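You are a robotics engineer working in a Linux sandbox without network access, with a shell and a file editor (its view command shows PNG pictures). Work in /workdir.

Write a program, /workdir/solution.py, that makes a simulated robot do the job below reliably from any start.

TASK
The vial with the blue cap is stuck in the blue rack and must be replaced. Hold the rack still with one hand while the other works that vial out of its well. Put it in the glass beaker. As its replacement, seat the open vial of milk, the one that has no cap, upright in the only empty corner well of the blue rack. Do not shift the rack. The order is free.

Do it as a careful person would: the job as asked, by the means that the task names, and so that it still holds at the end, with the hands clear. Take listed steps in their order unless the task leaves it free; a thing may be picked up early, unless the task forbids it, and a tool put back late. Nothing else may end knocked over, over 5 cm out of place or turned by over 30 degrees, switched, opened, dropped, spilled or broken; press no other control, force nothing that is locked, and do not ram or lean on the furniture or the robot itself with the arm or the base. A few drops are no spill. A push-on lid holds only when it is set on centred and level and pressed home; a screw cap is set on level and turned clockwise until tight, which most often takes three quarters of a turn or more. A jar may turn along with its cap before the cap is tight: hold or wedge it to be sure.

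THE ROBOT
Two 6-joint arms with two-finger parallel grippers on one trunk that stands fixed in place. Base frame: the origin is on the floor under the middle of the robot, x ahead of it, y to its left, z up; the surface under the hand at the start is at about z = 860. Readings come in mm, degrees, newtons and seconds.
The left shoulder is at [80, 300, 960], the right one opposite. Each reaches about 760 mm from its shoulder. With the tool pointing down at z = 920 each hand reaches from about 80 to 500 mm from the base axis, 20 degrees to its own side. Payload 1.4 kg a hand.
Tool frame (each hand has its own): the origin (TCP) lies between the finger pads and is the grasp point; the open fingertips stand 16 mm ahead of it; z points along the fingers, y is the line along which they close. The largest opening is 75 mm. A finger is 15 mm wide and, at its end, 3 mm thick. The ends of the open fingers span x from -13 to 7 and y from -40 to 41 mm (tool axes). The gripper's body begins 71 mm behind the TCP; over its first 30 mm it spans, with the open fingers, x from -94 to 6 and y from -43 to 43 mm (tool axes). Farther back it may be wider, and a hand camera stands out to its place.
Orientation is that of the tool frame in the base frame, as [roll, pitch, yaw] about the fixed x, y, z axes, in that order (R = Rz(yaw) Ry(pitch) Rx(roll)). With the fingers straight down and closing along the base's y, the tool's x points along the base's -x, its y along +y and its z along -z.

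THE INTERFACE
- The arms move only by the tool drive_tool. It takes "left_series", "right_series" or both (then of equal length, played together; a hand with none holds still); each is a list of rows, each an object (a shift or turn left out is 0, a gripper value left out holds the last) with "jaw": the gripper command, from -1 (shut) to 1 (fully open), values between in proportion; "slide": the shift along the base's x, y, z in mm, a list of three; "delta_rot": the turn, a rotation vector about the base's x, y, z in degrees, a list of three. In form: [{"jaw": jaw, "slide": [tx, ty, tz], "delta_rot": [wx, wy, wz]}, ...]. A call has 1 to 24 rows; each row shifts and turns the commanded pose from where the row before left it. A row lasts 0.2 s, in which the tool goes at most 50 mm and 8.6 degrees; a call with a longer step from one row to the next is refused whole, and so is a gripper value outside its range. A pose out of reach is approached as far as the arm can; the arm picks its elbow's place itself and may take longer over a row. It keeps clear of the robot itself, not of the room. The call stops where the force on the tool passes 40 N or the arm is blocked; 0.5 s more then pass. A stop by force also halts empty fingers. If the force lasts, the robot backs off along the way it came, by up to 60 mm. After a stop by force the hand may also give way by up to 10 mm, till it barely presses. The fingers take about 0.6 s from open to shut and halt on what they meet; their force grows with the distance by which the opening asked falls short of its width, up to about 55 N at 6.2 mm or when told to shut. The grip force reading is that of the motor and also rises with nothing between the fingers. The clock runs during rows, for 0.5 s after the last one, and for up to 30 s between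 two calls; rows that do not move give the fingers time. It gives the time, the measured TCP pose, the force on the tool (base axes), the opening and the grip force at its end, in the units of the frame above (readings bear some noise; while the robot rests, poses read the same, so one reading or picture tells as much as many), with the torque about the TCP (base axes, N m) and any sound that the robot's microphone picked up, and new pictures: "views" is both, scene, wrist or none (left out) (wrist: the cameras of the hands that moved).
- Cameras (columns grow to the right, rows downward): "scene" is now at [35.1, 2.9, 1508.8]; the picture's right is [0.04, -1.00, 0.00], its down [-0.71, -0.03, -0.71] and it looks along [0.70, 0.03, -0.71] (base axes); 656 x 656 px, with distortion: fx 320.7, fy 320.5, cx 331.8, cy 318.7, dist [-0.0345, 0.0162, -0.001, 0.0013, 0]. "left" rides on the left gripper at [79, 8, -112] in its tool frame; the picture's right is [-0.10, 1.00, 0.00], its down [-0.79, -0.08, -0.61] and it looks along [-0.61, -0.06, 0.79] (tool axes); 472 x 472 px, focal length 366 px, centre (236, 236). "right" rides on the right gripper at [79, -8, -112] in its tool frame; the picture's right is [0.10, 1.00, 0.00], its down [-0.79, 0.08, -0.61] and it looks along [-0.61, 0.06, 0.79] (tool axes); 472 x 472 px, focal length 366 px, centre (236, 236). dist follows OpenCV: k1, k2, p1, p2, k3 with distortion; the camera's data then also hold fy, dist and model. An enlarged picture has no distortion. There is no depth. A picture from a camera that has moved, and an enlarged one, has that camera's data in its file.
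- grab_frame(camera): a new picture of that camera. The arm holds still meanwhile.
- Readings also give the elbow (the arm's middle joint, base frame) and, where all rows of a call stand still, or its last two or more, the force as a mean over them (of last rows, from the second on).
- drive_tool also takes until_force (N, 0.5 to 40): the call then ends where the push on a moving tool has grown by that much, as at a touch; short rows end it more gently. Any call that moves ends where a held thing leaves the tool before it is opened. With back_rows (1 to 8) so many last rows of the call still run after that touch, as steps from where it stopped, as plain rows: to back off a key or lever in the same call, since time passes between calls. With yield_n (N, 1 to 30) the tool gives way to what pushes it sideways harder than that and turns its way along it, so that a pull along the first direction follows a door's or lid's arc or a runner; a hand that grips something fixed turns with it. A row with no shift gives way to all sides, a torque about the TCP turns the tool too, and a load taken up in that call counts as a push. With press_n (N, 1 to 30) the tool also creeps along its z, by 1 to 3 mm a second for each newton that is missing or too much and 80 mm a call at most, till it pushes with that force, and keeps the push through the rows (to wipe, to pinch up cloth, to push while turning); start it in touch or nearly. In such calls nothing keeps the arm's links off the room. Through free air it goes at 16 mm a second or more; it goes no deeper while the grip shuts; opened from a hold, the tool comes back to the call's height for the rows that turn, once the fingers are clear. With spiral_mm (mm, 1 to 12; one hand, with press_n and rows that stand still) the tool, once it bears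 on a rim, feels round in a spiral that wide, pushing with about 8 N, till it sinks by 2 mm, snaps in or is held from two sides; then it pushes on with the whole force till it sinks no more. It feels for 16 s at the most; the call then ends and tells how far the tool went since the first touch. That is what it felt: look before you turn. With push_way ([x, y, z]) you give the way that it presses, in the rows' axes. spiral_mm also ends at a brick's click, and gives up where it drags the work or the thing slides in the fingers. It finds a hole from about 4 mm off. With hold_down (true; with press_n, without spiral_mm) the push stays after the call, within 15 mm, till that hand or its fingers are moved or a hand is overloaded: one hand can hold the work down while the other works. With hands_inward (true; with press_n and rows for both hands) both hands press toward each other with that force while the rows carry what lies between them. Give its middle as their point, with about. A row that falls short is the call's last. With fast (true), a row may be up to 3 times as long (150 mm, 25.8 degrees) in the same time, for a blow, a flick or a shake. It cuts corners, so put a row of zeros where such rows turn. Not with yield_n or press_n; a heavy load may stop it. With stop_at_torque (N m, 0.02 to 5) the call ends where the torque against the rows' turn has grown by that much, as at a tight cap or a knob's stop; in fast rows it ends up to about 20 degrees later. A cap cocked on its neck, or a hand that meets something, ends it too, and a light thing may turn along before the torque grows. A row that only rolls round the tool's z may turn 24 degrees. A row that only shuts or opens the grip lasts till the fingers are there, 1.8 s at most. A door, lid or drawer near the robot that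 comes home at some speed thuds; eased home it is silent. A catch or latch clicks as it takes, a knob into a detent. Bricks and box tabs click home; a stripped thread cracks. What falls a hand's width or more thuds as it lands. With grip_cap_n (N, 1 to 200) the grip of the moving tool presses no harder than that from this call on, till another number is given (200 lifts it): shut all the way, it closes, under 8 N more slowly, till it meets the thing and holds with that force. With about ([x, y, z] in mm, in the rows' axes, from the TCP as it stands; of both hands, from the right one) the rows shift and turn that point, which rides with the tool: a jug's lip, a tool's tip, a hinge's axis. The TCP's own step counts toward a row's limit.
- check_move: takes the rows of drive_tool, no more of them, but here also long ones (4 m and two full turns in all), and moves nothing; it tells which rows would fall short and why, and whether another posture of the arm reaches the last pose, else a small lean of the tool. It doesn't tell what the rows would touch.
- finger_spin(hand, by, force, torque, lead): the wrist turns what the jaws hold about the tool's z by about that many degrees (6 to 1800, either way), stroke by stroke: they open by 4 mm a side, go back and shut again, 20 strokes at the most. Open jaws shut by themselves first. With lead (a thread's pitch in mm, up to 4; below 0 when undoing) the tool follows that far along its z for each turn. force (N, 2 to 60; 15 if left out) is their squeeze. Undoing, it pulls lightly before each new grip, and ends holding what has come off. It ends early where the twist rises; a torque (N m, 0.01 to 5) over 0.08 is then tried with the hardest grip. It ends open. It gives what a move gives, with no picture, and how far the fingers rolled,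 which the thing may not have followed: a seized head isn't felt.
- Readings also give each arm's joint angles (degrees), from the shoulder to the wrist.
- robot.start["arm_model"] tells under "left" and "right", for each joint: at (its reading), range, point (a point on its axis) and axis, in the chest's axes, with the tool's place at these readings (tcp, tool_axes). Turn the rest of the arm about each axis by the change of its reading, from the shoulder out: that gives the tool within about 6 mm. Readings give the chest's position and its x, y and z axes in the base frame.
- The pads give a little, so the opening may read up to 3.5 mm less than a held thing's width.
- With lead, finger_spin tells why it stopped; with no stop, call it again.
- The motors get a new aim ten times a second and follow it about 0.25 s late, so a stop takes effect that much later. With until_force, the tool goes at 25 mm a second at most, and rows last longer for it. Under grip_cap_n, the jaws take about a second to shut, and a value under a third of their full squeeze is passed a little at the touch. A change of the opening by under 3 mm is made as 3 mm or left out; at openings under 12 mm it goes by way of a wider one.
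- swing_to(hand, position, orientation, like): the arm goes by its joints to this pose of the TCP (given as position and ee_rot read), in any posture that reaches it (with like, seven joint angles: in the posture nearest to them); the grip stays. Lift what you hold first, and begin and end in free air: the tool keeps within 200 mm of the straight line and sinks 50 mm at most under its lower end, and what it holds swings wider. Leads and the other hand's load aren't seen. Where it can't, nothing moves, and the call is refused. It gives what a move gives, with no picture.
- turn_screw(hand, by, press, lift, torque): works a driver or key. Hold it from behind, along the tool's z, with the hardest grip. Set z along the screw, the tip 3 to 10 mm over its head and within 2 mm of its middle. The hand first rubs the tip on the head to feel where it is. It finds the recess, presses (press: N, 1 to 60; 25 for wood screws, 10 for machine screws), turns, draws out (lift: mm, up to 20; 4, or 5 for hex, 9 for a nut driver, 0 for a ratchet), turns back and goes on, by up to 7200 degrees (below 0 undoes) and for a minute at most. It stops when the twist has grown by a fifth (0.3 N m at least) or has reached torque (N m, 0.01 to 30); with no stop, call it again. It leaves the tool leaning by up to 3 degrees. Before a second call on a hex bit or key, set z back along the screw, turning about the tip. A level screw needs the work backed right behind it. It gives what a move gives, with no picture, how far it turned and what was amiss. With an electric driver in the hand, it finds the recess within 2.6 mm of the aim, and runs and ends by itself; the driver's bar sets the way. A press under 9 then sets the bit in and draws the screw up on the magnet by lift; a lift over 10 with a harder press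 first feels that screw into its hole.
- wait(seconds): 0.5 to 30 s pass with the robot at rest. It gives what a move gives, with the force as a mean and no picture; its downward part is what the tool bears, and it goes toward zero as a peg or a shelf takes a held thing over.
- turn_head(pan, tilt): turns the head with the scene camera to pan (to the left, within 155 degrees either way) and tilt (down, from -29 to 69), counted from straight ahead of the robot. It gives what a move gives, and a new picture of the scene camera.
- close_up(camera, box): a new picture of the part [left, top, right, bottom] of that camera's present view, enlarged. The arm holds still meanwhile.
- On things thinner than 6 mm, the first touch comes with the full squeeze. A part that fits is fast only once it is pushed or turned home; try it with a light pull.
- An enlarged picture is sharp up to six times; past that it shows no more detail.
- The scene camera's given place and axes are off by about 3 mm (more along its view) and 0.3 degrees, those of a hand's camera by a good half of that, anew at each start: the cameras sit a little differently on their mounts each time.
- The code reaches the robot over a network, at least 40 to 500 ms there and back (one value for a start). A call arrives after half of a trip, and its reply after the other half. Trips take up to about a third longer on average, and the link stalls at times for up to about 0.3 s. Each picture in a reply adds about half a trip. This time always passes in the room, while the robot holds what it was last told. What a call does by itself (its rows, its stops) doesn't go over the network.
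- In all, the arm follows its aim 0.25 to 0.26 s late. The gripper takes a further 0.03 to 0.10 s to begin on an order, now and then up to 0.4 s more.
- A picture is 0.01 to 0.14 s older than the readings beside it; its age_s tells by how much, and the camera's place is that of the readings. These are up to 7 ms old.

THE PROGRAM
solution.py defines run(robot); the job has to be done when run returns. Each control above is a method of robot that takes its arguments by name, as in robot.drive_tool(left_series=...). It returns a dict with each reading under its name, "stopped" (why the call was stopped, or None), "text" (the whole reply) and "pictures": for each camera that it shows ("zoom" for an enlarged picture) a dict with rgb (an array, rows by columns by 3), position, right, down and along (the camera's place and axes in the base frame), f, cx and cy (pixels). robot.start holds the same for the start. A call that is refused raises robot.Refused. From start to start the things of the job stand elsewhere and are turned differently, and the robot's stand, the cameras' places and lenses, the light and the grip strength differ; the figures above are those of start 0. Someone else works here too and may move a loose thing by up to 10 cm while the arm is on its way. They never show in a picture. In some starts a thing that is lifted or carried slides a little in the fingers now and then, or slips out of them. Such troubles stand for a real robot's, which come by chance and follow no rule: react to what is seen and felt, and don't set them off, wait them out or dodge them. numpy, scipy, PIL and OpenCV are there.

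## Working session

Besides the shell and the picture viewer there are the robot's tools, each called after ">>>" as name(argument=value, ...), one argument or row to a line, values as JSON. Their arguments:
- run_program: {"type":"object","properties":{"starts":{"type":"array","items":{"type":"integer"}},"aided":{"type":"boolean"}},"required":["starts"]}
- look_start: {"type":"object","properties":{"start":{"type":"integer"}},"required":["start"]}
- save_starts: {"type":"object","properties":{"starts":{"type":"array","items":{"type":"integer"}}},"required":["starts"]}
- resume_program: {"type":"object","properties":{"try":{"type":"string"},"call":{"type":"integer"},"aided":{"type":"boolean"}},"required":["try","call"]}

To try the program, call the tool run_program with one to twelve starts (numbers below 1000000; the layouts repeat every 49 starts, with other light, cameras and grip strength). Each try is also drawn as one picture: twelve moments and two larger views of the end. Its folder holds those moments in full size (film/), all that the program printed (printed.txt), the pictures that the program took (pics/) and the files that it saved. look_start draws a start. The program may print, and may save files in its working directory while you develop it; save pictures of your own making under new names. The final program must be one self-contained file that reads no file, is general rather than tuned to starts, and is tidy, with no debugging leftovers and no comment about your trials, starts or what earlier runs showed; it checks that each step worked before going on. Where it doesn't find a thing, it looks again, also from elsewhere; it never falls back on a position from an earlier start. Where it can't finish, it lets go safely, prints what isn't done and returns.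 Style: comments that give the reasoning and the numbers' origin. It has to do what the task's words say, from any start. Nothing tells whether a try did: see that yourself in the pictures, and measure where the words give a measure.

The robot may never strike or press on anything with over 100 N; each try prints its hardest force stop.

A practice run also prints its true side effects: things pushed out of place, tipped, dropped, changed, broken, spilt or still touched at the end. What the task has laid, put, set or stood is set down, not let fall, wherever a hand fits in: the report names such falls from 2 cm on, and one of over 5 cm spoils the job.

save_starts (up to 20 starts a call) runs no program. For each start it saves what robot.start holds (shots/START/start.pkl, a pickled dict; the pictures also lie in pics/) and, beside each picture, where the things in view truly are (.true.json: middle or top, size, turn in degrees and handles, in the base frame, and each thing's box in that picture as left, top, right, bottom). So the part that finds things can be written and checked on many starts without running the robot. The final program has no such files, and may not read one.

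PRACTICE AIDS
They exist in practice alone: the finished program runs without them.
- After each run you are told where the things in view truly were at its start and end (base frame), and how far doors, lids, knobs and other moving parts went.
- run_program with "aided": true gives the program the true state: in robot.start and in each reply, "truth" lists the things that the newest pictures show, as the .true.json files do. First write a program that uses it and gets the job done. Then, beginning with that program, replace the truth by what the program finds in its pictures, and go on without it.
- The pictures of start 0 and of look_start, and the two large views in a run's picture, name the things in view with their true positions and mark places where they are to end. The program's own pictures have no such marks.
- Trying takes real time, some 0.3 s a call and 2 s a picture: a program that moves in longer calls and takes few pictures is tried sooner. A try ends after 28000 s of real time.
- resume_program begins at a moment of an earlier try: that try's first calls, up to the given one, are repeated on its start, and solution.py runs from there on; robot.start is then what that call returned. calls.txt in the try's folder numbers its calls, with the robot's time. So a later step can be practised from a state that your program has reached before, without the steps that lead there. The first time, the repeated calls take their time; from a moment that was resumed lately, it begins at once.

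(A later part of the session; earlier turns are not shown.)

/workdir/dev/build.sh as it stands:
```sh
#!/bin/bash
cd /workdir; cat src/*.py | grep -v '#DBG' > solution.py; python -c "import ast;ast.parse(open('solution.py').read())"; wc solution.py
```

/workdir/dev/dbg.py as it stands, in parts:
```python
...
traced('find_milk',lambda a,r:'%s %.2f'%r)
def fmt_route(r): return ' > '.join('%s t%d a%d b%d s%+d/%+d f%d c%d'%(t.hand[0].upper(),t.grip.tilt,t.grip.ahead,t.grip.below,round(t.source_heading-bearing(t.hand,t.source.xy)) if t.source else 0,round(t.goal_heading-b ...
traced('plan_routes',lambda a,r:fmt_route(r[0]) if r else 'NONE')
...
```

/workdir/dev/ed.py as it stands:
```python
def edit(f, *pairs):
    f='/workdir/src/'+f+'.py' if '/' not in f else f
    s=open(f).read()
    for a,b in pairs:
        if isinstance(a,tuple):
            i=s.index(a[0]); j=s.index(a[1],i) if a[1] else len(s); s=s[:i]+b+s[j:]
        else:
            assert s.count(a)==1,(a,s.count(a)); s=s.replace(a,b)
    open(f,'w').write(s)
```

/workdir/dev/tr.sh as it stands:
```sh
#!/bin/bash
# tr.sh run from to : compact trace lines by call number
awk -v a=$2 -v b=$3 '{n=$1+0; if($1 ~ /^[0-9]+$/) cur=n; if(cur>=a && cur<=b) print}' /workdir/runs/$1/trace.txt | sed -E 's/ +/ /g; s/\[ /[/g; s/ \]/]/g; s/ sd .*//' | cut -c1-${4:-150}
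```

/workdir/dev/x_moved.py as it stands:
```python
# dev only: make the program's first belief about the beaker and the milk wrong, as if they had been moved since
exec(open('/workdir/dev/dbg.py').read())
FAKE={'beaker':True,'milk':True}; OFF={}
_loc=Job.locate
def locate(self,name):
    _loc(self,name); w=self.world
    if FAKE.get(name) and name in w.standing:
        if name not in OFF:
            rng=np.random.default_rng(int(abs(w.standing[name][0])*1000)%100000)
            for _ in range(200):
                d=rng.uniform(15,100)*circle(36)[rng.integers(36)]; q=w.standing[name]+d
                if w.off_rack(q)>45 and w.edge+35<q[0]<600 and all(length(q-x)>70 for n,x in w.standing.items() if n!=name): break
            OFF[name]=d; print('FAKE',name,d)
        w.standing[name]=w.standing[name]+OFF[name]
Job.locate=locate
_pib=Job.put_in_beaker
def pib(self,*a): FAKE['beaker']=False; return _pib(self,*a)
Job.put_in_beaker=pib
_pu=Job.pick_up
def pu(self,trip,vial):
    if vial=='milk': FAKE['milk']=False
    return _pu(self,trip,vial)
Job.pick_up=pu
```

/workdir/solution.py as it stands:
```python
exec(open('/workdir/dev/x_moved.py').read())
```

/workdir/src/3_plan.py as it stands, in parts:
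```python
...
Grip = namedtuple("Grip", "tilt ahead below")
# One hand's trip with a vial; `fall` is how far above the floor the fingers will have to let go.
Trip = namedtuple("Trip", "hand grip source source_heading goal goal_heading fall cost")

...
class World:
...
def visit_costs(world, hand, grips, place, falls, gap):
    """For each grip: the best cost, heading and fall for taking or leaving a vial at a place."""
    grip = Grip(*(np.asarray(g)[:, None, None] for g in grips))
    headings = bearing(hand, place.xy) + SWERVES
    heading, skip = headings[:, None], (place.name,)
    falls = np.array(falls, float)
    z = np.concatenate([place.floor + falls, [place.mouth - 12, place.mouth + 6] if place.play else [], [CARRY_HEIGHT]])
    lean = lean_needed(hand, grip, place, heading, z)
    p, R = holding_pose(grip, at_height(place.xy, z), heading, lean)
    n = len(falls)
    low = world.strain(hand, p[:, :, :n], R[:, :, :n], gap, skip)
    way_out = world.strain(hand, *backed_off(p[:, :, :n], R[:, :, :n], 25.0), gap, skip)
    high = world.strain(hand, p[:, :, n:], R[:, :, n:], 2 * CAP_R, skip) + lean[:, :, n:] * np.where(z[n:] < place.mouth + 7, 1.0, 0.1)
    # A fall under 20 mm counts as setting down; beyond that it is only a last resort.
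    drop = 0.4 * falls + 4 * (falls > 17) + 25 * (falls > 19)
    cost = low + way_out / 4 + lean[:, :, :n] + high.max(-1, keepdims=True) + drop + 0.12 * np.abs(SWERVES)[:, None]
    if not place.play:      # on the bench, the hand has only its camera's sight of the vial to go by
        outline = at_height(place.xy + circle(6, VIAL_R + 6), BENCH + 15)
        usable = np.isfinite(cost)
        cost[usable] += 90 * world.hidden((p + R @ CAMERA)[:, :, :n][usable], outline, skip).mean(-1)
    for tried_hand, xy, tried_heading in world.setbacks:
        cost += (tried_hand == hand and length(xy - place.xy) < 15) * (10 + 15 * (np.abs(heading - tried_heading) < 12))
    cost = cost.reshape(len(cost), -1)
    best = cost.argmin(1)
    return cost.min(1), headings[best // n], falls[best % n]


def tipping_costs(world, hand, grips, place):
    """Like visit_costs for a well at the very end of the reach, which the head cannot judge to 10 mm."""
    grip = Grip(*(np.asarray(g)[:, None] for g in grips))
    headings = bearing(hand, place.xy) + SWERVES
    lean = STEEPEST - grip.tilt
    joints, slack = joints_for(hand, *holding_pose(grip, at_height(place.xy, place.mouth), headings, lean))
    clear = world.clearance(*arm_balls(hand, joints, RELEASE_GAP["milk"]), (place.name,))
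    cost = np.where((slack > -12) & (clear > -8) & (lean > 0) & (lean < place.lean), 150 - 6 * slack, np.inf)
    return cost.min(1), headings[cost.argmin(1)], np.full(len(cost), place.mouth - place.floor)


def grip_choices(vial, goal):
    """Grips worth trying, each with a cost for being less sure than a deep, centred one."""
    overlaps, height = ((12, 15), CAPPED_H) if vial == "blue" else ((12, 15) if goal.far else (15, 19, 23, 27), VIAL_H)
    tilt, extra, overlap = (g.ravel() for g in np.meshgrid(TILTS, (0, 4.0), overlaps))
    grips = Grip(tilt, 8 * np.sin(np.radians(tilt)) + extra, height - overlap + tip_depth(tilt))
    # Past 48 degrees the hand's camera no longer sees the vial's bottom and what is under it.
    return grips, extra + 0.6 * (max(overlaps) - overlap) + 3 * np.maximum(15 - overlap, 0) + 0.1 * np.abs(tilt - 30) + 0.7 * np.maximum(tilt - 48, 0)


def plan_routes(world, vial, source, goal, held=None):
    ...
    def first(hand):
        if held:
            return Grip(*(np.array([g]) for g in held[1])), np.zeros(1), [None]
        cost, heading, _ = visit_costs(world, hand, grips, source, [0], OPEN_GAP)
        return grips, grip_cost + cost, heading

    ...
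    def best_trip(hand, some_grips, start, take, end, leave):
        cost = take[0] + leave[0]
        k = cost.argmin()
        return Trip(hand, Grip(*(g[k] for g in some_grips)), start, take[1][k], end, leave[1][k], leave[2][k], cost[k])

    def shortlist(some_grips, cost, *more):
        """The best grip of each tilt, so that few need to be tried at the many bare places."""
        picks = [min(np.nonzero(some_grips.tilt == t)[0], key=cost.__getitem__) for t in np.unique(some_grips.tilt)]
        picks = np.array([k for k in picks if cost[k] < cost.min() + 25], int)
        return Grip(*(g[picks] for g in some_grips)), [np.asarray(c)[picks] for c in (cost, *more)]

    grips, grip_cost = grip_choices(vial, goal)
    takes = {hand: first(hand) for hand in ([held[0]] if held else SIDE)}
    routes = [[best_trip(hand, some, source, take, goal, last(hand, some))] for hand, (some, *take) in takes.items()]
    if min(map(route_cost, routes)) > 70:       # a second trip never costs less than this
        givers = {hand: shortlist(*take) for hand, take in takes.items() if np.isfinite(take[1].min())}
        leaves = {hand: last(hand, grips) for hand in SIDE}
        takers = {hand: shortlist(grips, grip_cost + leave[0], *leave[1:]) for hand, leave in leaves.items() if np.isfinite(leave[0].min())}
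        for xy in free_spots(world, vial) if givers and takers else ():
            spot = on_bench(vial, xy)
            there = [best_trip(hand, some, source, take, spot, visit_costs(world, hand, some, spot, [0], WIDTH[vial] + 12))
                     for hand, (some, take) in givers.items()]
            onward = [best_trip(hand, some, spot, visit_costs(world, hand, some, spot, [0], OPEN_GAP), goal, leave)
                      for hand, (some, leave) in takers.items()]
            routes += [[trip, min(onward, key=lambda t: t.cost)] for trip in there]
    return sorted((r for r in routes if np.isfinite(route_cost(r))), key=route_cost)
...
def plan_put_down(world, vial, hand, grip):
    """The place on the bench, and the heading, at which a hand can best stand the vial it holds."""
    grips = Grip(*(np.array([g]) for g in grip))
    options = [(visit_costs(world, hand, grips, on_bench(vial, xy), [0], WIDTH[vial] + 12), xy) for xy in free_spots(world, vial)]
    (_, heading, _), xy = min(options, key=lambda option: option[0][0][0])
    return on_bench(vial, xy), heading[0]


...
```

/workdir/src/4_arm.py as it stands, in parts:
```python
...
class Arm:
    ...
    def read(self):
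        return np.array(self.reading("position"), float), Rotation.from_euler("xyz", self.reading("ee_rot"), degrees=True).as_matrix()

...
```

```bash
cd /workdir; dev/tr.sh 050_start7 91 112 190 | grep -v head; ls runs/050_start7; grep -n "" runs/050_start7/calls.txt | sed -n 100,106p | cut -c1-400
```

```text
 find_cap [690.1 -297.7] 0.85
 find_milk [576.4 -110.] 1.00
92> plan_routes R t48 a5 b68 s+0/+0 f16 c13
 93 172.4 R face [476.3 -121.5 987.3] lag [-0.5 -1.9 3.5] [0.2 0.2 0.1] F [-2 -1 0] gap 64.0 0
 94 view face TRUE vial[686.1 -294.5 864.] t0 beaker[680.1 -295.5] vial[578.1 -109.5 860.] t0
 94 fit milk [579.1 -109.3 854.6] moved [11.8 -31.3 -5.4] lean [0. 0.] 0.36 ERR [1. -0.2 -5.4] tilt 0
 95 176.5 R pick_up [552.7 -119.7 944.6] lag [-5.5 -1.2 -1.3] [-0.5 0.8 0.1] F [-7 -2 -1] gap 64.0 0
 96 178.1 R pick_up [556.6 -118.5 946.5] lag [-5.1 -1. -0.3] [-0.5 0.5 0.1] F [-5 -1 -2] gap 64.0 0
 97 view pick_up TRUE vial[686.1 -294.5 864.] t0 beaker[680.1 -295.5] vial[578.1 -109.5 860.] t0
 97 fit milk [578.1 -108. 856.5] moved [-0.4 1.6 1.8] lean [-0.2 0.3] 0.38 ERR [0.5 1.6 -3.5] tilt 0
 98 182.3 R pick_up [567. -114.1 932.3] lag [-5.1 -2.1 -0.8] [-0.6 0.5 0.3] F [-5 -2 -1] gap 64.0 0
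 99 184.2 R pick_up [571.4 -112.8 928.8] lag [-4.4 -3.4 0.1] [-0.6 0.4 0.2] F [0 0 0] gap 64.0 0
100 185.5 R pick_up [572.5 -110.8 927.7] lag [-4. -3. 1.2] [-0.6 0.2 0.4] F [-4 -1 -1] gap 64.0 0
101 view pick_up TRUE vial[686.1 -294.5 864.] t0 beaker[680.1 -295.5] vial[578.1 -109.5 860.] t0
101 fit milk [577.7 -105.6 856.4] moved [0.6 2.4 -0.] lean [-0. 0.3] 0.38 ERR [1.2 4. -3.6] tilt 0
102 189.0 R pick_up [572.5 -108.9 925.4] lag [-3.8 -3. 0.4] [-0.3 0.2 0.1] F [0 -1 1] gap 64.0 0
103 191.3 R grasp [573.2 -109. 925.7] lag [-3.1 -3.1 0.8] [-0.2 0.2 0.2] F [-4 -2 0] gap 34.4 28
!! 104 STOPPED stopped in row 14 (right hand): the held thing left the tool; the commanded pose is now the measured one
104 196.0 R raise_to [576. -107.6 1012.] lag [0. 0. 0.] [0. 0. 0.] F [0 0 0] gap 0.0 11
Setback: the right hand was stopped: stopped in row 14 (right hand): the held thing left the tool; the commanded pose is now the measured one.
105 201.2 R park [301.9 -480.9 1079.3] lag [2.3 -0.4 -0.8] [-0.3 -0.1 0.2] F [1 -1 0] gap 0.0 11
 find_beaker [676.3 -294.8] 0.59
 find_cap [689.4 -297.1] 0.81
 find_milk [648.2 -19.2] 0.41
 find_milk [813.4 -377.5] 0.71
 find_milk [778.1 341.2] 0.55
calls.txt
film
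film.png
pics
printed.txt
shots.pkl
solution.py
trace.txt
100:100 185.5 s drive_tool
101:101 186.6 s drive_tool
102:102 189.0 s drive_tool
103:103 191.3 s drive_tool
104:104 196.0 s drive_tool
105:105 201.2 s drive_tool
106:106 201.4 s close_up
```

```bash
cd /workdir; cat dev/x_lift.py; ls runs | grep -E "start(7|5|92|139|145)$" | tr '\n' ' '; echo; grep -l "left the tool" runs/*/trace.txt runs/*/printed.txt 2>/dev/null | cut -d/ -f2 | sort -u | tr '\n' ' '; echo; ls runs | wc -l; for f in $(grep -l "left the tool" runs/*/trace.txt); do echo $f; grep -B2 -A1 -m1 "STOPPED.*left the tool" $f | sed -E 's/ +/ /g' | cut -c1-140; done
```

```text
import numpy as np
np.set_printoptions(precision=2,suppress=True,linewidth=200)
H='right'
def show(r,tag=''):
    T=r.get('truth') or []; p=np.array(r[H+'_position'])
    o=[]
    ts=[x for x in T if x['name']=='spare vial' and 'centre' in x]
    if ts:
        t=min(ts,key=lambda x:np.linalg.norm(np.subtract(x['centre'],p))); o.append('%s t%s rel %s'%(t['centre'],t.get('tilt'),np.array(t['centre'])-p))
    print(tag,r['time'],p,'F',np.array(r[H+'_ft_force']),r[H+'_finger_gap'],round(r[H+'_grasp_force']),' '.join(o),r.get('heard') or '',r['stopped'] or '')
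def go(robot,rows,tag='',**k):
    r=robot.drive_tool(**{H+'_series':rows},views='wrist',**k); show(r,tag); return r
def run(robot):
    go(robot,[{}],'rest')
    for i in range(12):
        r=go(robot,[{'slide':[0,0,5.2]}]*2,'up%d'%i)
        if r['stopped']: break
def run(robot):
    go(robot,[{'jaw':-1},{},{},{},{},{}],'grip',grip_cap_n=200)
    go(robot,[{'slide':[0,0,7]}]*18,'up')
def run(robot):
    go(robot,[{'jaw':-1},{},{},{},{},{}],'grip',grip_cap_n=10)
    go(robot,[{'slide':[0,0,7]}]*18,'up')
018_start5 018_start7 019_start5 024_start92 036_start139 036_start145 037_start145 038_start145 039_start145 040_start139 040_start145 050_start7 
018_start5 024_start92 036_start139 036_start145 037_start145 038_start145 040_start139 040_start145 050_start7 
130
runs/018_start5/trace.txt
126 fit milk [505.9 -91. 871.9] moved [1.2 0. 1.4] lean [ 0.1 -0. ] 0.82 ERR [-2.5 -1.5 2.9] tilt 2
126 fit milk [506.1 -91.2 871.8] moved [1.5 0. 1.3] lean [-0.2 0.2] 0.72 ERR [-2.5 -1.4 2.8] tilt 2
!! 127 STOPPED stopped in row 5 (left hand): the held thing left the tool; the commanded pose is now the measured one
127 285.5 L raise_to [506.1 -90.2 992.6] lag [0. 0. 0.] [0. 0. 0.] F [ 1 -2 -1] gap 0.0 42
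runs/024_start92/trace.txt
122 fit milk [ 509.5 -203. 863.1] moved [0.1 0.4 0.7] lean [ 0.2 -0.2] 0.30 ERR [0.1 1.7 3.1] tilt 0
123 218.7 L grasp [ 504.1 -198.6 928.8] lag [-1.6 -0.9 6.8] [-0.3 -0.4 0.2] F [-8 6 0] gap 32.8 27
!! 124 STOPPED stopped in row 7 (left hand): the held thing left the tool; the commanded pose is now the measured one
124 221.0 L raise_to [ 503.8 -197.6 958.7] lag [0. 0. 0.] [0. 0. 0.] F [-8 7 -2] gap 13.3 0
runs/036_start139/trace.txt
134 fit milk [ 441.1 -151.4 865.1] moved [-1.6 1.2 0.9] lean [-0.6 0.8] 0.33 ERR [ 4.7 -2.5 5.1] tilt 0
135 227.6 L grasp [ 438.2 -150.6 937. ] lag [0.9 1.6 3.4] [-0.3 -0.3 0.4] F [0 0 1] gap 32.1 26
!! 136 STOPPED stopped in row 11 (left hand): the held thing left the tool; the commanded pose is now the measured one
136 231.5 L raise_to [ 440. -149.3 1001.7] lag [0. 0. 0.] [0. 0. 0.] F [0 0 0] gap 0.0 6
runs/036_start145/trace.txt
138 225.0 R pick_up [ 619.7 -170.2 930.8] lag [-2.3 -0.7 2.4] [-0.5 -0.1 0.2] F [-4 0 1] gap 64.1 0
139 227.4 R grasp [ 619.9 -169.6 930.1] lag [-2.1 -0.1 1.7] [-0.4 -0.1 0.1] F [-5 -2 0] gap 33.8 29
!! 140 STOPPED stopped in row 18 (right hand): the held thing left the tool; the commanded pose is now the measured one
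140 232.7 R raise_to [ 625. -169.6 1039.6] lag [0. 0. 0.] [0. 0. 0.] F [-1 1 0] gap 0.0 40
runs/040_start139/trace.txt
131 fit milk [ 441. -151.9 864.8] moved [-1.5 0.3 0.5] lean [0. 0.7] 0.31 ERR [ 5.4 -3. 4.8] tilt 0
132 229.9 L grasp [ 438.7 -151.1 937. ] lag [1.8 1.5 4.7] [-0.4 -0.1 0.1] F [0 1 1] gap 32.1 27
!! 133 STOPPED stopped in row 15 (left hand): the held thing left the tool; the commanded pose is now the measured one
133 234.2 L raise_to [ 440.2 -149.8 1028.7] lag [0. 0. 0.] [0. 0. 0.] F [0 0 1] gap 0.6 0
runs/040_start145/trace.txt
140 233.1 R pick_up [ 620.6 -170.8 929.5] lag [-0.1 0.2 4.6] [-0.1 -0.6 -0. ] F [-3 0 -1] gap 63.7 0
141 235.5 R grasp [ 620.6 -171. 929.5] lag [-0.1 -0. 4.6] [-0.1 -0.6 -0. ] F [0 0 0] gap 33.5 28
!! 142 STOPPED stopped in row 9 (right hand): the held thing left the tool; the commanded pose is now the measured one
142 238.9 R raise_to [ 618.8 -172.1 971. ] lag [0. 0. 0.] [0. 0. 0.] F [0 0 1] gap 0.0 19
runs/050_start7/trace.txt
102 189.0 R pick_up [ 572.5 -108.9 925.4] lag [-3.8 -3. 0.4] [-0.3 0.2 0.1] F [ 0 -1 1] gap 64.0 0
103 191.3 R grasp [ 573.2 -109. 925.7] lag [-3.1 -3.1 0.8] [-0.2 0.2 0.2] F [-4 -2 0] gap 34.4 28
!! 104 STOPPED stopped in row 14 (right hand): the held thing left the tool; the commanded pose is now the measured one
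104 196.0 R raise_to [ 576. -107.6 1012. ] lag [0. 0. 0.] [0. 0. 0.] F [0 0 0] gap 0.0 11
```

```bash
cd /workdir; cat src/2_vision.py
```

```text
# ---------------------------------------------------------------------------------------------
# Seeing. Each thing is found by projecting its known shape into a picture and scoring the match.
# ---------------------------------------------------------------------------------------------
MILK_R, MILK_LOW, MILK_HIGH = 16.3, 2.5, 39.5   # the milk inside its vial
SHOWN_PART = {"milk": (MILK_R, MILK_LOW, MILK_HIGH), "blue": (CAP_R, CAPPED_H - CAP_H, CAPPED_H)}
GRAZE = 84.0            # how far round a vial a hand's camera sees, from the side that faces it


def near_arc(radius, height, level=0):
    return (radius, height, -65, level), (radius, height, 65, level)


def far_arc(radius, height, level=0):
    return (radius, height, 110, level), (radius, height, 250, level)


def sides(radius, low, high):
    return [((radius, low, angle, 0), (radius, high, angle, 0)) for angle in (GRAZE, -GRAZE)]


# The curves along which a vial shows edges, each from a first to a last point as on_vial takes them.
EDGES = {"milk": [near_arc(15.5, 0.0), near_arc(MILK_R, MILK_LOW), near_arc(MILK_R, MILK_HIGH, 1), far_arc(MILK_R, MILK_HIGH, 1),
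                  *sides(MILK_R, 6, 37), *sides(17.35, 6, 62)],
         "blue": [near_arc(15.5, 0.0), near_arc(20.7, 66.0), near_arc(20.3, 80.0), far_arc(20.3, 80.0),
                  *sides(20.8, 67, 78), *sides(17.35, 6, 62)]}
CLEAR = 0.18            # fit_vial's clarity is 0.25 to 0.55 on a vial, and about 0.1 on anything else
DEBUG = {}  #DBG


class View:
    """A picture without distortion, and where its camera is."""

    def __init__(self, picture):
        self.rgb = cv2.GaussianBlur(picture["rgb"].astype(np.float32), (0, 0), 0.8)
        self.position = np.array(picture["position"], float)
        self.axes = Rotation.from_matrix(np.array([picture[k] for k in ("right", "down", "along")]).T).as_matrix()
        self.f, self.centre = picture["f"], np.array([picture["cx"], picture["cy"]]) - 0.5
        # Ratios and logarithms, so that neither the light's strength nor its tint matters much.
        self.blueness = (self.rgb[..., 2] - self.rgb[..., :2].max(-1)) / (self.rgb[..., 2] + 12)
        self.blue = self.blueness > 0.3
        self.light = np.log(self.rgb.mean(-1) + 10)
        self.log_planes = np.log(np.moveaxis(self.rgb, -1, 0) + 10).copy()
        self.blue_light = self.log_planes[2]

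    def placed(self, position, axes):
        view = copy.copy(self)
        view.position, view.axes = position, axes
        return view

    def moved(self, step, pivot):
        """The same picture, its camera shifted by step[:3] and turned by step[3:] about a pivot."""
        R = from_rotvec(step[3:])
        return self.placed(pivot + R @ (self.position - pivot) + step[:3], R @ self.axes)

    def pixels(self, points):
        q = (points - self.position) @ self.axes
        return self.centre + self.f * q[..., :2] / np.maximum(q[..., 2:], 1.0)

    def rays(self, pixels):
        return at_height((pixels - self.centre) / self.f, 1.0) @ self.axes.T

    def inside(self, pixels, margin=3):
        return ((pixels > margin) & (pixels < np.array(self.rgb.shape[1::-1]) - 1 - margin)).all(-1)

    def colours(self, pixels):
        return np.stack([sample(plane, pixels) for plane in self.log_planes], -1)

    def at(self, image, points):
        return sample(image, self.pixels(points))


def sample(image, pixels):
    """An image's values at fractional pixels; 0 outside it."""
    flat = np.asarray(pixels, np.float32).reshape(-1, 2)
    padded = np.vstack([flat, np.zeros((-len(flat) % 1024 or 1024, 2), np.float32)]).reshape(-1, 1024, 2)
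    values = cv2.remap(np.asarray(image, np.float32), padded, None, cv2.INTER_LINEAR)
    return values.ravel()[:len(flat)].reshape(np.shape(pixels)[:-1])


def grid(*axes):
    return vec(*np.meshgrid(*axes, indexing="ij"))


def search(score, start, span, rounds=4, steps=7):
    """The best-scoring parameters near a start, on ever finer grids, and their score."""
    best, span = np.array(start, float), np.array(span, float)
    offsets = grid(*(np.linspace(-1, 1, steps if s else 1) for s in span)).reshape(-1, len(span))
    for _ in range(rounds):
        tried = best + offsets * span
        scores = score(tried)
        best, span = tried[scores.argmax()], span * 2.4 / (steps - 1)
    return best, scores.max()


def find_rack(view):
    """The rack's middle and turn in a picture of the head camera, or None."""
    count, labels, stats, _ = cv2.connectedComponentsWithStats(view.blue.astype(np.uint8))
    if count < 2:
        return None
    blob = cv2.findNonZero((labels == 1 + stats[1:, cv2.CC_STAT_AREA].argmax()).astype(np.uint8))
    outline = cv2.fillConvexPoly(np.zeros(labels.shape, np.uint8), cv2.convexHull(blob), 1)
    # A box stands where both its top and its foot fall inside its outline.
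    xy = grid(np.arange(200, 1100, 4.0), np.arange(-700, 800, 4.0)).reshape(-1, 2)
    xy = xy[(view.at(outline, at_height(xy, RACK_TOP)) > 0.5) & (view.at(outline, at_height(xy, BENCH + 8)) > 0.5)]
    if len(xy) * 16 < 2 * RACK_HALF.prod():
        return None
    middle, size, angle = cv2.minAreaRect(xy.astype(np.float32))
    ring = circle(12)

    def dark_wells(poses):
        wells = poses[:, None, :2] + WELLS @ np.swapaxes(turn(2, poses[:, 2])[:, :2, :2], 1, 2)
        inner, outer = (view.pixels(at_height(wells[:, :, None] + r * ring, RACK_TOP)) for r in (15.5, 22.5))
        step = np.clip(sample(view.blue_light, outer) - sample(view.blue_light, inner), -0.1, 0.3) / 0.3
        return (step * sample(view.blue, outer) * sample(view.blue, inner)).mean((1, 2))

    pose, score = search(dark_wells, [*middle, angle + 90 * (size[0] < size[1])], [20, 20, 8], rounds=5, steps=9)
    return (pose[:2], pose[2]) if score > 0.25 else None


def read_wells(view, world):
    """What each well holds. The far half of its mouth shows dark, unless its own cap hides it."""
    middles = world.from_rack(WELLS)
    away = (middles - view.position[:2]) / length(middles - view.position[:2])[:, None]
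    points = at_height((middles + 11 * away)[:, None] + np.vstack([circle(8, 2.5), circle(12, 5.0)]), RACK_TOP)
    contents = np.where(view.at(view.blue, points).mean(1) < 0.4, WHITE, EMPTY)
    level = np.median(view.at(view.blue_light, points), 1)
    face = np.percentile(view.at(view.blue_light, at_height(world.from_rack(WELLS + [0, PITCH / 2]), RACK_TOP)), 40)
    dark = np.median(level[contents == EMPTY]) if (contents == EMPTY).any() else face
    glow = np.where(contents == EMPTY, (level - dark) / max(face - dark, 0.1), 0)
    if glow.max() > 0.65:       # a cap is as bright as the rack's face (1), an empty well stays under 0.3
        contents[glow.argmax()] = BLUE
    return contents


def milk_seated(view, world, well):
    """Whether milk lies deep in a well: its top shows white in the mouth, and not over the far rim."""
    middle = world.from_rack(WELLS[well])
    away = (middle - view.position[:2]) / length(middle - view.position[:2])
    top, rim = (at_height(middle + d * away + circle(8, 2.0), z) for d, z in ((10, WELL_FLOOR + MILK_HIGH), (WELL_R + 3, RACK_TOP)))
    red = view.log_planes[0]
    return np.median(view.at(red, top)) - np.median(view.at(red, rim)) > 0.4 and view.at(view.blue, top).mean() < 0.3


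def survey_bench(view):
    """The x of the bench's front edge, and points on it with 36 mm of featureless steel all round."""
    xs = np.arange(280, 800, 2.0)
    xy = grid(xs, np.arange(-420, 560, 2.0))
    pixels = view.pixels(at_height(xy, BENCH))
    across, along = np.gradient(cv2.GaussianBlur(sample(view.light, pixels), (0, 0), 1.0))
    seen = view.inside(pixels, 6) & (cv2.dilate(sample(view.blue, pixels), np.ones((21, 5))) == 0)
    # The edge is the farthest long line that runs across the view; drawers and handles lie below it.
    lined = cv2.dilate(((np.abs(cv2.blur(across, (15, 1))) > 0.014) & seen).astype(np.uint8), np.ones((5, 1)))
    share = lined.sum(1) / np.maximum(seen.sum(1), 200)
    rows = np.nonzero((share > 0.6) & (xs < 560))[0]
    if not len(rows):
        return None
    edge = xs[rows.max()] - 8
    smooth = (np.hypot(across, along) < 0.025) & seen & (xy[..., 0] > edge)
    room = 2 * cv2.distanceTransform(smooth.astype(np.uint8), cv2.DIST_L2, 5)
    return edge, xy[::4, ::4][room[::4, ::4] > 36]


def find_rims(view, near, span, heights=(0.0,)):
    """Thin dark rings like the beaker's rim, best first: the middle of each, and how much of it shows."""
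    scale = view.f / length(at_height(near, BEAKER_RIM) - view.position)       # pixels to the mm
    width = 2 * int(1.6 * scale) + 3
    closed = cv2.morphologyEx(view.light, cv2.MORPH_CLOSE, cv2.getStructuringElement(cv2.MORPH_ELLIPSE, (width, width)))
    ridge = np.clip((closed - view.light) / 0.15, 0, 1) * ~view.blue

    def ring(middles, image=ridge):
        on, inner, outer = (view.at(image, middles[:, None] + at_height(circle(48, BEAKER_R + d), 0)).mean(1) for d in (0, -6, 6))
        return on - (inner + outer) / 2

    soft = cv2.GaussianBlur(ridge, (0, 0), 0.2 * width)
    tried = grid(*(np.arange(c - span, c + span + 1, 2.5) for c in near), BEAKER_RIM + np.array(heights)).reshape(-1, 3)
    scores = np.concatenate([ring(part, soft) for part in np.array_split(tried, 1 + len(tried) // 8000)])
    for _ in range(6):
        start = tried[scores.argmax()]
        yield search(ring, start, [3, 3, 3 * (len(heights) > 1)])
        scores[length(tried - start) < 10] = -np.inf


def beaker_match(view, rims):
    """How well beakers with their rims here show: a thin line for the rim, and streaks just inside both walls."""
    scale = view.f / length(rims[0] - view.position)

    def colours(radius, height, angle, steps):
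        """Along a curve on the glass and along its copies, so many steps of 1.3 mm farther out."""
        pixels = view.pixels(on_vial(view.position, rims, UP, radius, height, angle))
        along = np.gradient(pixels[0], axis=0)
        across = max(1.3 * scale, 1.4) * vec(along[:, 1], -along[:, 0]) / length(along)[:, None]
        across *= np.sign(((pixels[0] - view.pixels(rims[0] + height[:, None] * UP)) * across).sum(1))[:, None]
        lines = pixels + np.array(steps)[:, None, None, None] * across
        return uniform_filter1d(view.colours(lines), 5, 2) * view.inside(lines).all(0)[..., None]

    step = np.diff(colours(BEAKER_R, np.zeros(80), np.linspace(-180, 180, 80), range(-4, 5)), axis=0)
    line = np.sqrt(np.maximum(-(step[1:] * step[:-1]).sum(-1), 0))      # the colour changes, and changes back
    line /= line + 0.07
    walls = []
    for angle in (88, -88):
        jump = length(np.diff(colours(BEAKER_R - 1, np.linspace(-78, -10, 24), np.full(24, angle), range(-3, 6)), axis=0))
        jump /= jump + 0.05
        walls.append((jump[:4].mean(0) - jump[5:].mean(0)).mean(1))
    return (line[3] - line[[0, 1, 5, 6]].mean(0)).mean(1) + 0.6 * np.min(walls, 0) + 0.2 * np.max(walls, 0)


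def find_beaker(view, world, near, span):
    """Where the beaker stands, and how well it shows: 0.4 to 1 if it is there, else under 0.33."""
    finds = [(rim[:2], search(lambda tried: beaker_match(view, tried), rim, [3, 3, 0], 2)[1] * (world.off_rack(rim) > 0))
             for rim, _ in find_rims(view, near, span)]
    return max(finds, key=lambda find: find[1])


def on_vial(eye, bottoms, axes, radius, height, angle, level=0):
    """Points on vials: so far from the axis, so high along it, and so far round it from the eye's side."""
    axes = np.broadcast_to(axes, bottoms.shape)
    across = np.cross(axes, eye - bottoms)
    across /= length(across)[:, None]
    out = vec(radius * np.cos(np.radians(angle)), radius * np.sin(np.radians(angle))) @ np.stack([np.cross(across, axes), across], 1)
    height = height - level * out[..., 2] / np.maximum(axes[:, 2:], 0.5)      # a liquid's top stays level
    return bottoms[:, None] + height[..., None] * axes[:, None] + out


def edge_points(vial):
    """Twenty points on each of a vial's edges, as on_vial takes them."""
    return np.concatenate([np.linspace(first, last, 20) for first, last in EDGES[vial]]).T


def silhouette(view, vial, bottoms, axes, grown):
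    """Pixels round what shows best of vials, the milk or the blue cap, grown by some mm."""
    radius, low, high = SHOWN_PART[vial]
    eye_height = np.mean(((view.position - bottoms) * axes).sum(-1))
    side, arc = np.linspace(low + 2, high - 2, 8), np.linspace(-75, 75, 9)
    height = np.r_[side, side, low - grown + 0 * arc, high + grown + 0 * arc]
    angle = np.r_[GRAZE + 0 * side, -GRAZE + 0 * side, arc + 180 * (eye_height < low), arc + 180 * (eye_height > high)]
    return view.pixels(on_vial(view.position, bottoms, axes, radius + grown, height, angle, (vial == "milk") * (height > high - 2)))


def vial_match(view, vial, bottoms, axes, width):
    """How well vials at these poses stand out from what is round them in a picture (1: fully)."""
    inner, outer = (silhouette(view, vial, bottoms, axes, grown) for grown in (-width, width))
    blue = sample(view.blue, inner)
    step = sample(view.light, inner) - sample(view.light, outer)
    if vial == "milk":      # glare on the steel can be brighter than milk, but that is the exception
        match = np.tanh(np.maximum(step, -0.5 * step) / 0.3) * (1 - blue)
    else:
        match = np.tanh((np.abs(step) + blue - sample(view.blue, outer)) / 0.6) * blue
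    return (match * view.inside(outer)).mean(1)


def fit_vial(view, vial, bottom, axis, doubt, lean_doubt):
    """Lay a vial on a hand's picture. Gives its bottom, its axis and how clearly its edges show.

    Before the picture, its place is in doubt by some mm and its lean by some degrees.
    """
    # Steps go sideways, up and away in the picture, and lean sideways and away: each shows on its own.
    middle_height = np.mean(SHOWN_PART[vial][1:])
    middle = bottom + middle_height * axis
    away = (middle - view.position) / length(middle - view.position)
    sideways = np.cross(away, axis) / length(np.cross(away, axis))
    shifts, leans = np.array([sideways, np.cross(sideways, away), away]), np.array([sideways, np.cross(axis, sideways)])
    scale = view.f / length(middle - view.position)             # pixels to the mm

    def pose(steps):
        axes = axis + np.tan(np.radians(steps[:, 3:])) @ leans
        axes /= length(axes)[:, None]
        return middle + steps[:, :3] @ shifts - middle_height * axes, axes

    def unlikely(steps):
        return 0.004 * length(steps / [doubt, doubt, doubt, lean_doubt / 2, lean_doubt]) ** 2

    def edge_pixels(steps):
        return view.pixels(on_vial(view.position, *pose(steps), *edge_points(vial)))

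    def normals_at(pixels):
        along = np.gradient(pixels.reshape(-1, 20, 2), axis=1).reshape(-1, 2)
        return vec(along[:, 1], -along[:, 0]) / length(along)[:, None]

    def edginess(pixels, normals, width):
        """How much of an edge crosses each pixel (0 to 1); along a curve, bubbles average out."""
        half = max(1.0, width * scale) * normals
        jump = view.colours(pixels + half) - view.colours(pixels - half)
        jump = uniform_filter1d((jump * view.inside(pixels)[..., None]).reshape(len(pixels), -1, 20, 3), 5, 2)
        return (length(jump) / (length(jump) + 0.2)).reshape(len(pixels), -1)

    def refine(step):
        for span in ([1.5, 2.4, 10, 4, 8], [0.8, 1.6, 6, 2, 5], [0.3, 0.4, 2, 0.6, 2], [0.1, 0.15, 0.7, 0.25, 0.7]):
            pixels = edge_pixels(step[None])[0]
            normals, pitch = normals_at(pixels), 0.1 * scale
            table = edginess(pixels + (np.arange(-60, 61) * pitch)[:, None, None] * normals, normals, max(0.25, 0.25 * span[1]))
            slopes = ((edge_pixels(step + 0.1 * np.eye(5)) - pixels) * normals).sum(-1) / 0.1 / pitch
            tried = grid(*(np.linspace(-s, s, n) for s, n in zip(span, (5, 13, 11, 5, 7)))).reshape(-1, 5)
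            scores = table[np.clip(np.rint(tried @ slopes).astype(int) + 60, 0, 120), np.arange(len(pixels))].mean(1)
            step = step + tried[(scores - unlikely(step + tried)).argmax()]
        seen = view.inside(pixels)
        return step, (table[60] - np.median(table, 0))[seen].sum() / max(seen.sum(), 60)

    # Colour and outline narrow the search down; against the rack, only edges tell where a blue cap is.
    spans, strides = 2.5 * np.array([doubt, doubt, min(doubt, 6), 0, lean_doubt]), [2.5, 2.5, 6, 1, 6]
    tried = grid(*(np.arange(-(s // d), s // d + 1) * d for s, d in zip(spans, strides))).reshape(-1, 5)
    tried = tried[np.argsort(unlikely(tried) - vial_match(view, vial, *pose(tried), 2.5))[:400]]
    pixels, starts = edge_pixels(tried), []
    scores = edginess(pixels, normals_at(pixels[0]), 1.5).mean(1) - unlikely(tried)
    for _ in range(3):
        starts.append(tried[scores.argmax()])
        scores[length(tried[:, :2] - starts[-1][:2]) < 4] = -np.inf
    step, clarity = max(map(refine, starts), key=lambda fit: fit[1] - unlikely(fit[0]))
    bottoms, axes = pose(step[None])
    DEBUG.update(edges=np.zeros((0, 2)), pixels=edge_pixels(step[None])[0], match=vial_match(view, vial, bottoms, axes, 1.5)[0])  #DBG
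    return bottoms[0], axes[0], clarity


def find_milk(view, world, near, span):
    """Where a cylinder of milk, brighter than what is round it, stands; and how well it matches."""
    def bright(xy):
        inner, outer = (silhouette(view, "milk", at_height(xy, BENCH), UP, grown) for grown in (-2.5, 2.5))
        step = np.clip((sample(view.light, inner) - sample(view.light, outer)) / 0.3, -0.5, 1) * view.inside(outer)
        # Not where the line of sight crosses the rack: there a white cap would pass for milk.
        crossing = xy + (view.position[:2] - xy) * (CAP_TOP - CAP_H / 2 - BENCH - 20) / (view.position[2] - BENCH - 20)
        return step.mean(1) * (np.minimum(world.off_rack(xy), world.off_rack(crossing)) > 0)

    tried = grid(*(np.arange(c - span, c + span + 1, 3.0) for c in near)).reshape(-1, 2)
    start = tried[np.concatenate([bright(part) for part in np.array_split(tried, 1 + len(tried) // 8000)]).argmax()]
    return search(bright, start, [3, 3])


def find_cap(view, world, near, span):
    """Where a blue-capped vial stands outside the rack, and how much of its cap shows."""
    box = np.array([at_height(world.from_rack((RACK_HALF + 4) * corner), z) for corner in grid((-1, 1), (-1, 1)).reshape(-1, 2)
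                    for z in (BENCH, PEG_TOP)])
    blue = cv2.fillConvexPoly(view.blue.astype(np.uint8), cv2.convexHull(view.pixels(box).astype(np.int32)), 0)
    sliver = int(9 * view.f / length(at_height(near, BEAKER_RIM) - view.position))     # 9 mm: what may stick out of that box
    count, _, stats, middles = cv2.connectedComponentsWithStats(cv2.morphologyEx(blue, cv2.MORPH_OPEN, np.ones((sliver, sliver))))
    rays = view.rays(middles[1:])
    caps = view.position + rays * ((BENCH + CAPPED_H - CAP_H / 2 - view.position[2]) / rays[:, 2:])
    shares = stats[1:, cv2.CC_STAT_AREA] * (length(caps - view.position) / view.f) ** 2 / (np.pi * CAP_R**2)
    shares *= (np.abs(caps[:, :2] - near) < span).all(1) & (shares < 2)
    return (caps[shares.argmax(), :2], shares.max()) if count > 1 else (near, 0.0)


def hides(eye, rays, xy, radius=CAP_R, top=CAP_TOP):
    """Which rays from the eye meet a capped vial that stands in the rack at xy."""
    climb = np.where(np.abs(rays[..., 2]) < 1e-6, 1e-6, rays[..., 2])
    first, last = np.maximum(np.sort([(RACK_TOP - eye[2]) / climb, (top - eye[2]) / climb], 0), 0)
    to_axis = xy - eye[:2]
    nearest = np.clip(rays[..., :2] @ to_axis / ((rays[..., :2] ** 2).sum(-1) + 1e-9), first, last)
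    return (last > 0) & (length(nearest[..., None] * rays[..., :2] - to_axis) < radius)


def well_rims(view, world):
    """Points on the empty wells' rims that a camera sees: in space, in the picture, and outward."""
    middles = world.from_rack(WELLS[world.contents == EMPTY])
    outward = np.tile(circle(24), (len(middles), 1))
    middles = np.repeat(middles, 24, 0)
    points = at_height(middles + WELL_R * outward, RACK_TOP - CHAMFER)
    sight = view.position - points
    near_side = (sight[:, :2] * outward).sum(1) > sight[:, 2]       # there the chamfer's top hides its foot
    points[near_side] += CHAMFER * at_height(outward, 1.0)[near_side]
    seen = (sight[:, 2] > 10) & (-sight @ view.axes[:, 2] > 25)
    for xy in world.from_rack(WELLS[world.contents != EMPTY]):
        seen &= ~hides(view.position, -sight, xy, CAP_R + 2, CAP_TOP + 1)
    pixels = view.pixels(points)
    along = view.pixels(points + 0.1 * vec(-outward[:, 1], outward[:, 0], 0)) - pixels
    normals = vec(along[:, 1], -along[:, 0]) / (length(along)[:, None] + 1e-9)
    size = ((pixels - view.pixels(at_height(middles, RACK_TOP))) * normals).sum(1)
    seen &= view.inside(pixels) & (np.abs(size) > 3)
    return points[seen], pixels[seen], (normals * np.sign(size)[:, None])[seen]


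def rack_guesses(view, world, pivot):
    """Turns of a hand's camera (up to 11 degrees) that lay the rack roughly on the picture, best first."""
    cell, pad = 4, 18
    size = view.blue.shape[0] // cell
    brightest = cv2.dilate(view.rgb[..., 2] * view.blue, np.ones((41, 41), np.uint8))
    dark = view.blue & (view.rgb[..., 2] < 0.62 * brightest)
    other = ~view.blue & (view.rgb.max(-1) > 70)        # the black fingers tell nothing
    face, hole, other = (cv2.resize(m.astype(np.float32), (size, size), interpolation=cv2.INTER_AREA)
                         for m in (view.blue & ~dark, dark, other))
    steps = (np.arange(-pad, size + pad) + 0.5) * cell - 0.5
    guesses = []
    for roll in (-4, 0, 4):
        axes = view.axes @ turn(2, roll)
        rays = view.rays(grid(steps, steps)[..., ::-1]) @ view.axes @ axes.T
        eye, local = at_height(world.to_rack(view.position), view.position[2]), rays @ turn(2, world.rack_yaw) + 1e-9
        low, high = (at_height(-RACK_HALF, BENCH + 15) - eye) / local, (at_height(RACK_HALF, RACK_TOP) - eye) / local
        body = np.maximum(np.minimum(low, high).max(-1), 0) < np.maximum(low, high).min(-1)
        top = eye[:2] + local[..., :2] * high[..., 2:]
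        wells = (high[..., 2] > 0) & (np.abs(top) < [4 * PITCH, 2 * PITCH]).all(-1) & (length(top % PITCH - PITCH / 2) < WELL_R + 0.5)
        drawn = np.where(wells, 2, body.astype(int))
        for k in sorted(np.nonzero(world.contents)[0], key=lambda k: -length(WELLS[k] - eye[:2])):
            drawn[hides(eye, local, WELLS[k])] = world.contents[k] == BLUE
        match = sum(cv2.matchTemplate((drawn == kind).astype(np.float32), worth, cv2.TM_CCORR)
                    for kind, worth in enumerate((-face - hole, face - hole / 2 - other, hole - face - other / 2)))
        for row, column in np.argwhere(match == cv2.dilate(match, np.ones((5, 5)))):
            R = axes @ from_rotvec(np.degrees([pad - row, column - pad, 0]) * cell / view.f) @ view.axes.T
            guesses.append((match[row, column], np.r_[(R - np.eye(3)) @ (pivot - view.position), to_rotvec(R)]))
    return [step for _, step in sorted(guesses, key=lambda g: -g[0])[:4]]


def fit_rack(view, world, pivot, step, prior, reaches=(14, 10, 7, 4, 3, 2, 2)):
    """Move a camera by a step about a pivot till the wells' rims lie on the picture's edges.

    Gives the step, what the picture alone tells of it (information matrix and vector), and the
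    number of rim points that then lie within a pixel of an edge.
    """
    for reach in reaches:
        points, pixels, normals = well_rims(view.moved(step, pivot), world)
        if len(points) < 12:
            return step, None, None, 0
        offsets = np.arange(-reach - 1.5, reach + 1.6, 0.5)
        lines = pixels[:, None] + offsets[:, None] * normals[:, None]
        level, blue = sample(view.blue_light, lines), sample(view.blueness, lines)
        rise = (level[:, 4:] - level[:, :-4]) * (blue[:, 4:] > 0.3) * (blue[:, :-4] > 0.15)
        k = np.clip(rise.argmax(1), 1, rise.shape[1] - 2)
        before, peak, after = (rise[np.arange(len(k)), k + d] for d in (-1, 0, 1))
        found = (peak > 0.08) & (peak >= before) & (peak >= after)
        if found.sum() < 12:
            return step, None, None, 0
        offset = offsets[k + 2] + 0.25 * (before - after) / np.minimum(before - 2 * peak + after, -1e-6)
        points, edges, normals = points[found], (pixels + offset[:, None] * normals)[found], normals[found]

        def misses(s):
            return ((view.moved(s, pivot).pixels(points) - edges) * normals).sum(1)

        for _ in range(3):
            miss = misses(step)
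            slopes = np.array([misses(step + 0.01 * e) - miss for e in np.eye(6)]).T / 0.01
            weight = 1 / (1 + (miss / (0.25 * reach)) ** 2) / (0.5 * reach) ** 2
            information = slopes.T @ (slopes * weight[:, None])
            evidence = information @ step - slopes.T @ (weight * miss)
            step = np.linalg.solve(information + prior, evidence)
    return step, information, evidence, int((np.abs(misses(step)) < 1).sum())
```

```bash
cd /workdir/dev; cat > e1.py <<'EOF'
from ed import edit
edit('3_plan',
('''# One hand's trip with a vial; `fall` is how far above the floor the fingers will have to let go.
Trip = namedtuple("Trip", "hand grip source source_heading goal goal_heading fall cost")''',
'''# One hand's trip with a vial, from one place to another.
Trip = namedtuple("Trip", "hand grip source source_heading goal goal_heading cost")'''),
('"""For each grip: the best cost, heading and fall for taking or leaving a vial at a place."""','"""For each grip: the best cost and heading for taking or leaving a vial at a place."""'),
('''    best = cost.argmin(1)
    return cost.min(1), headings[best // n], falls[best % n]
''','''    return cost.min(1), headings[cost.argmin(1) // n]
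'''),
("headings[cost.argmin(1)], np.full(len(cost), place.mouth - place.floor)","headings[cost.argmin(1)]"),
("cost, heading, _ = visit_costs(","cost, heading = visit_costs("),
("end, leave[1][k], leave[2][k], cost[k])","end, leave[1][k], cost[k])"),
("    def shortlist(some_grips, cost, *more):","    def shortlist(some_grips, cost, heading):"),
("[np.asarray(c)[picks] for c in (cost, *more)]","(cost[picks], np.asarray(heading)[picks])"),
("shortlist(grips, grip_cost + leave[0], *leave[1:]) for hand, leave in leaves.items() if np.isfinite(leave[0].min())}",
 "shortlist(grips, grip_cost + cost, heading) for hand, (cost, heading) in leaves.items() if np.isfinite(cost.min())}"),
("(_, heading, _), xy = min(","(_, heading), xy = min("),
('''    overlaps, height = ((12, 15), CAPPED_H) if vial == "blue" else ((12, 15) if goal.far else (15, 19, 23, 27), VIAL_H)
''','''    overlaps = (12, 15) if vial == "blue" or goal.far else (15, 19, 23, 27)     # of the fingers over the vial's top
    height = CAPPED_H if vial == "blue" else VIAL_H
'''),
('''    # Past 48 degrees the hand's camera no longer sees the vial's bottom and what is under it.
    return grips, extra + 0.6 * (max(overlaps) - overlap) + 3 * np.maximum(15 - overlap, 0) + 0.1 * np.abs(tilt - 30) + 0.7 * np.maximum(tilt - 48, 0)
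''','''    shallow = extra + 0.6 * (max(overlaps) - overlap) + 3 * np.maximum(15 - overlap, 0)
    # Past 48 degrees the hand's camera no longer sees the vial's bottom and what is under it.
    return grips, shallow + 0.1 * np.abs(tilt - 30) + 0.7 * np.maximum(tilt - 48, 0)
'''),
('''    cost = np.where((slack > -12) & (clear > -8)''','''    # Dearer than any upright way; the vial is let go 4 mm higher, and the clearance holds 4 mm in reserve.
    cost = np.where((slack > -12) & (clear > -8)'''),
)
edit('/workdir/dev/dbg.py',("s%+d/%+d f%d c%d'","s%+d/%+d c%d'"),("t.fall,t.cost","t.cost"))
EOF
python e1.py; cd ..; dev/build.sh; awk 'length>140' solution.py | wc -l; awk 'length>140 {print FILENAME":"NR": "length}' solution.py; python -m pyflakes solution.py 2>&1 | head; cat dev/tplan.py | head -40
```

```text
 1698 11649 91585 solution.py
0
python3.13: No module named pyflakes
import sys,json,time
for f in('1_geometry','3_plan'): exec(open(f'/workdir/src/{f}.py').read())
sys.path.insert(0,'/workdir/dev'); import lay
E=json.load(open('/workdir/dev/edges.json'))
def world(k):
    L=lay.truth(k); w=World(); w.rack_xy=L['rack'].astype(float); w.rack_yaw=L['yaw']; w.edge=E[str(k)]
    c=np.zeros(32,int);c[3::4]=1;c[0]=1;c[16]=2; w.contents=c
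    w.standing={'beaker':L['beaker'],'milk':L['milk']}
    w.spots=vec(*np.meshgrid(np.arange(w.edge+40,w.edge+250,10),np.arange(-300,400,10))).reshape(-1,2)
    return w
def fmt(r):
    return ' > '.join('%s t%d a%d o%d s%+d/%+d f%d c%d'%(t.hand[0].upper(),t.grip.tilt,t.grip.ahead,round((76 if t.source.name=='milk' else 80)-t.grip.below+tip_depth(t.grip.tilt)),round(t.source_heading-bearing(t.hand,t.source.xy)),round(t.goal_heading-bearing(t.hand,t.goal.xy)),t.fall,t.cost) for t in r)
if __name__=='__main__':
  for k in ([int(a) for a in sys.argv[1:]] or lay.IDS):
    w=world(k); t0=time.time()
    rs=plan_routes(w,'blue',w.well(16),w.beaker()); t1=time.time()
    s='%2d y%4d '%(k,w.rack_yaw)
    if rs:
        h=plan_hold(w,rs[0][0]); s+=fmt(rs[0])+(' H%s t%d c%d'%(w.to_rack(h[1]).round().astype(int),h[3],h[0]) if np.isfinite(h[0]) else ' NOHOLD')
    else: s+='NO BLUE'
    t2=time.time(); w.contents[16]=0
    rs=plan_routes(w,'milk',on_bench('milk',w.standing['milk']),w.well(28))
    print(s.ljust(88),'|',fmt(rs[0]) if rs else 'NO MILK','%.0fs'%(time.time()-t0),flush=True)
```

```bash
cd /workdir; sed -i 's/ f%d c%d/ c%d/; s/t.fall,t.cost/t.cost/' dev/tplan.py; python dev/tplan.py 0 1 2 13 20 33; python - <<'EOF'
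# unused names in the built file
import ast,re,collections
s=open('/workdir/solution.py').read(); t=ast.parse(s)
names=set()
for n in ast.walk(t):
    if isinstance(n,(ast.FunctionDef,ast.ClassDef)): names.add(n.name)
for n in t.body:
    if isinstance(n,ast.Assign):
        for x in ast.walk(n):
            if isinstance(x,ast.Name) and isinstance(x.ctx,ast.Store): names.add(x.id)
print([n for n in names if len(re.findall(r'\b'+n+r'\b',s))<2])
EOF
grep -n -i -E "debug|dbg|trial|start [0-9]|earlier|open\(" solution.py
```

```text
 0 y  16 L t52 a6 o15 s+0/+0 c57 H[-92 -46] t62 c47                                      | NO MILK 3s
 1 y 108 L t44 a5 o15 s+0/+0 c9 > R t50 a6 o15 s+0/+0 c37 H[-138    0] t56 c34           | L t65 a7 o19 s+0/-20 c46 4s
 2 y  -6 L t52 a6 o15 s+0/+0 c23 > R t42 a5 o15 s+0/+0 c28 H[-92 -46] t83 c76            | NO MILK 5s
13 y  19 R t62 a7 o12 s+10/+0 c71 H[-138    0] t46 c26                                   | L t59 a10 o15 s+0/+10 c129 5s
20 y -89 L t48 a5 o15 s+0/+0 c8 > R t48 a5 o15 s+0/+0 c33 H[138   0] t48 c32             | R t48 a5 o23 s+0/+0 c13 3s
33 y 178 L t48 a5 o15 s+0/+0 c9 > R t50 a6 o15 s+0/+0 c35 H[138   0] t54 c32             | L t62 a7 o23 s+0/+0 c27 3s
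['run']
```

```bash
cd /workdir; cp solution.py dev/candidate_051.py; cp -r src dev/src_051; md5sum solution.py
```

```text
ddb6cc14677c4e75eac856dbc82d8fd8  solution.py
```

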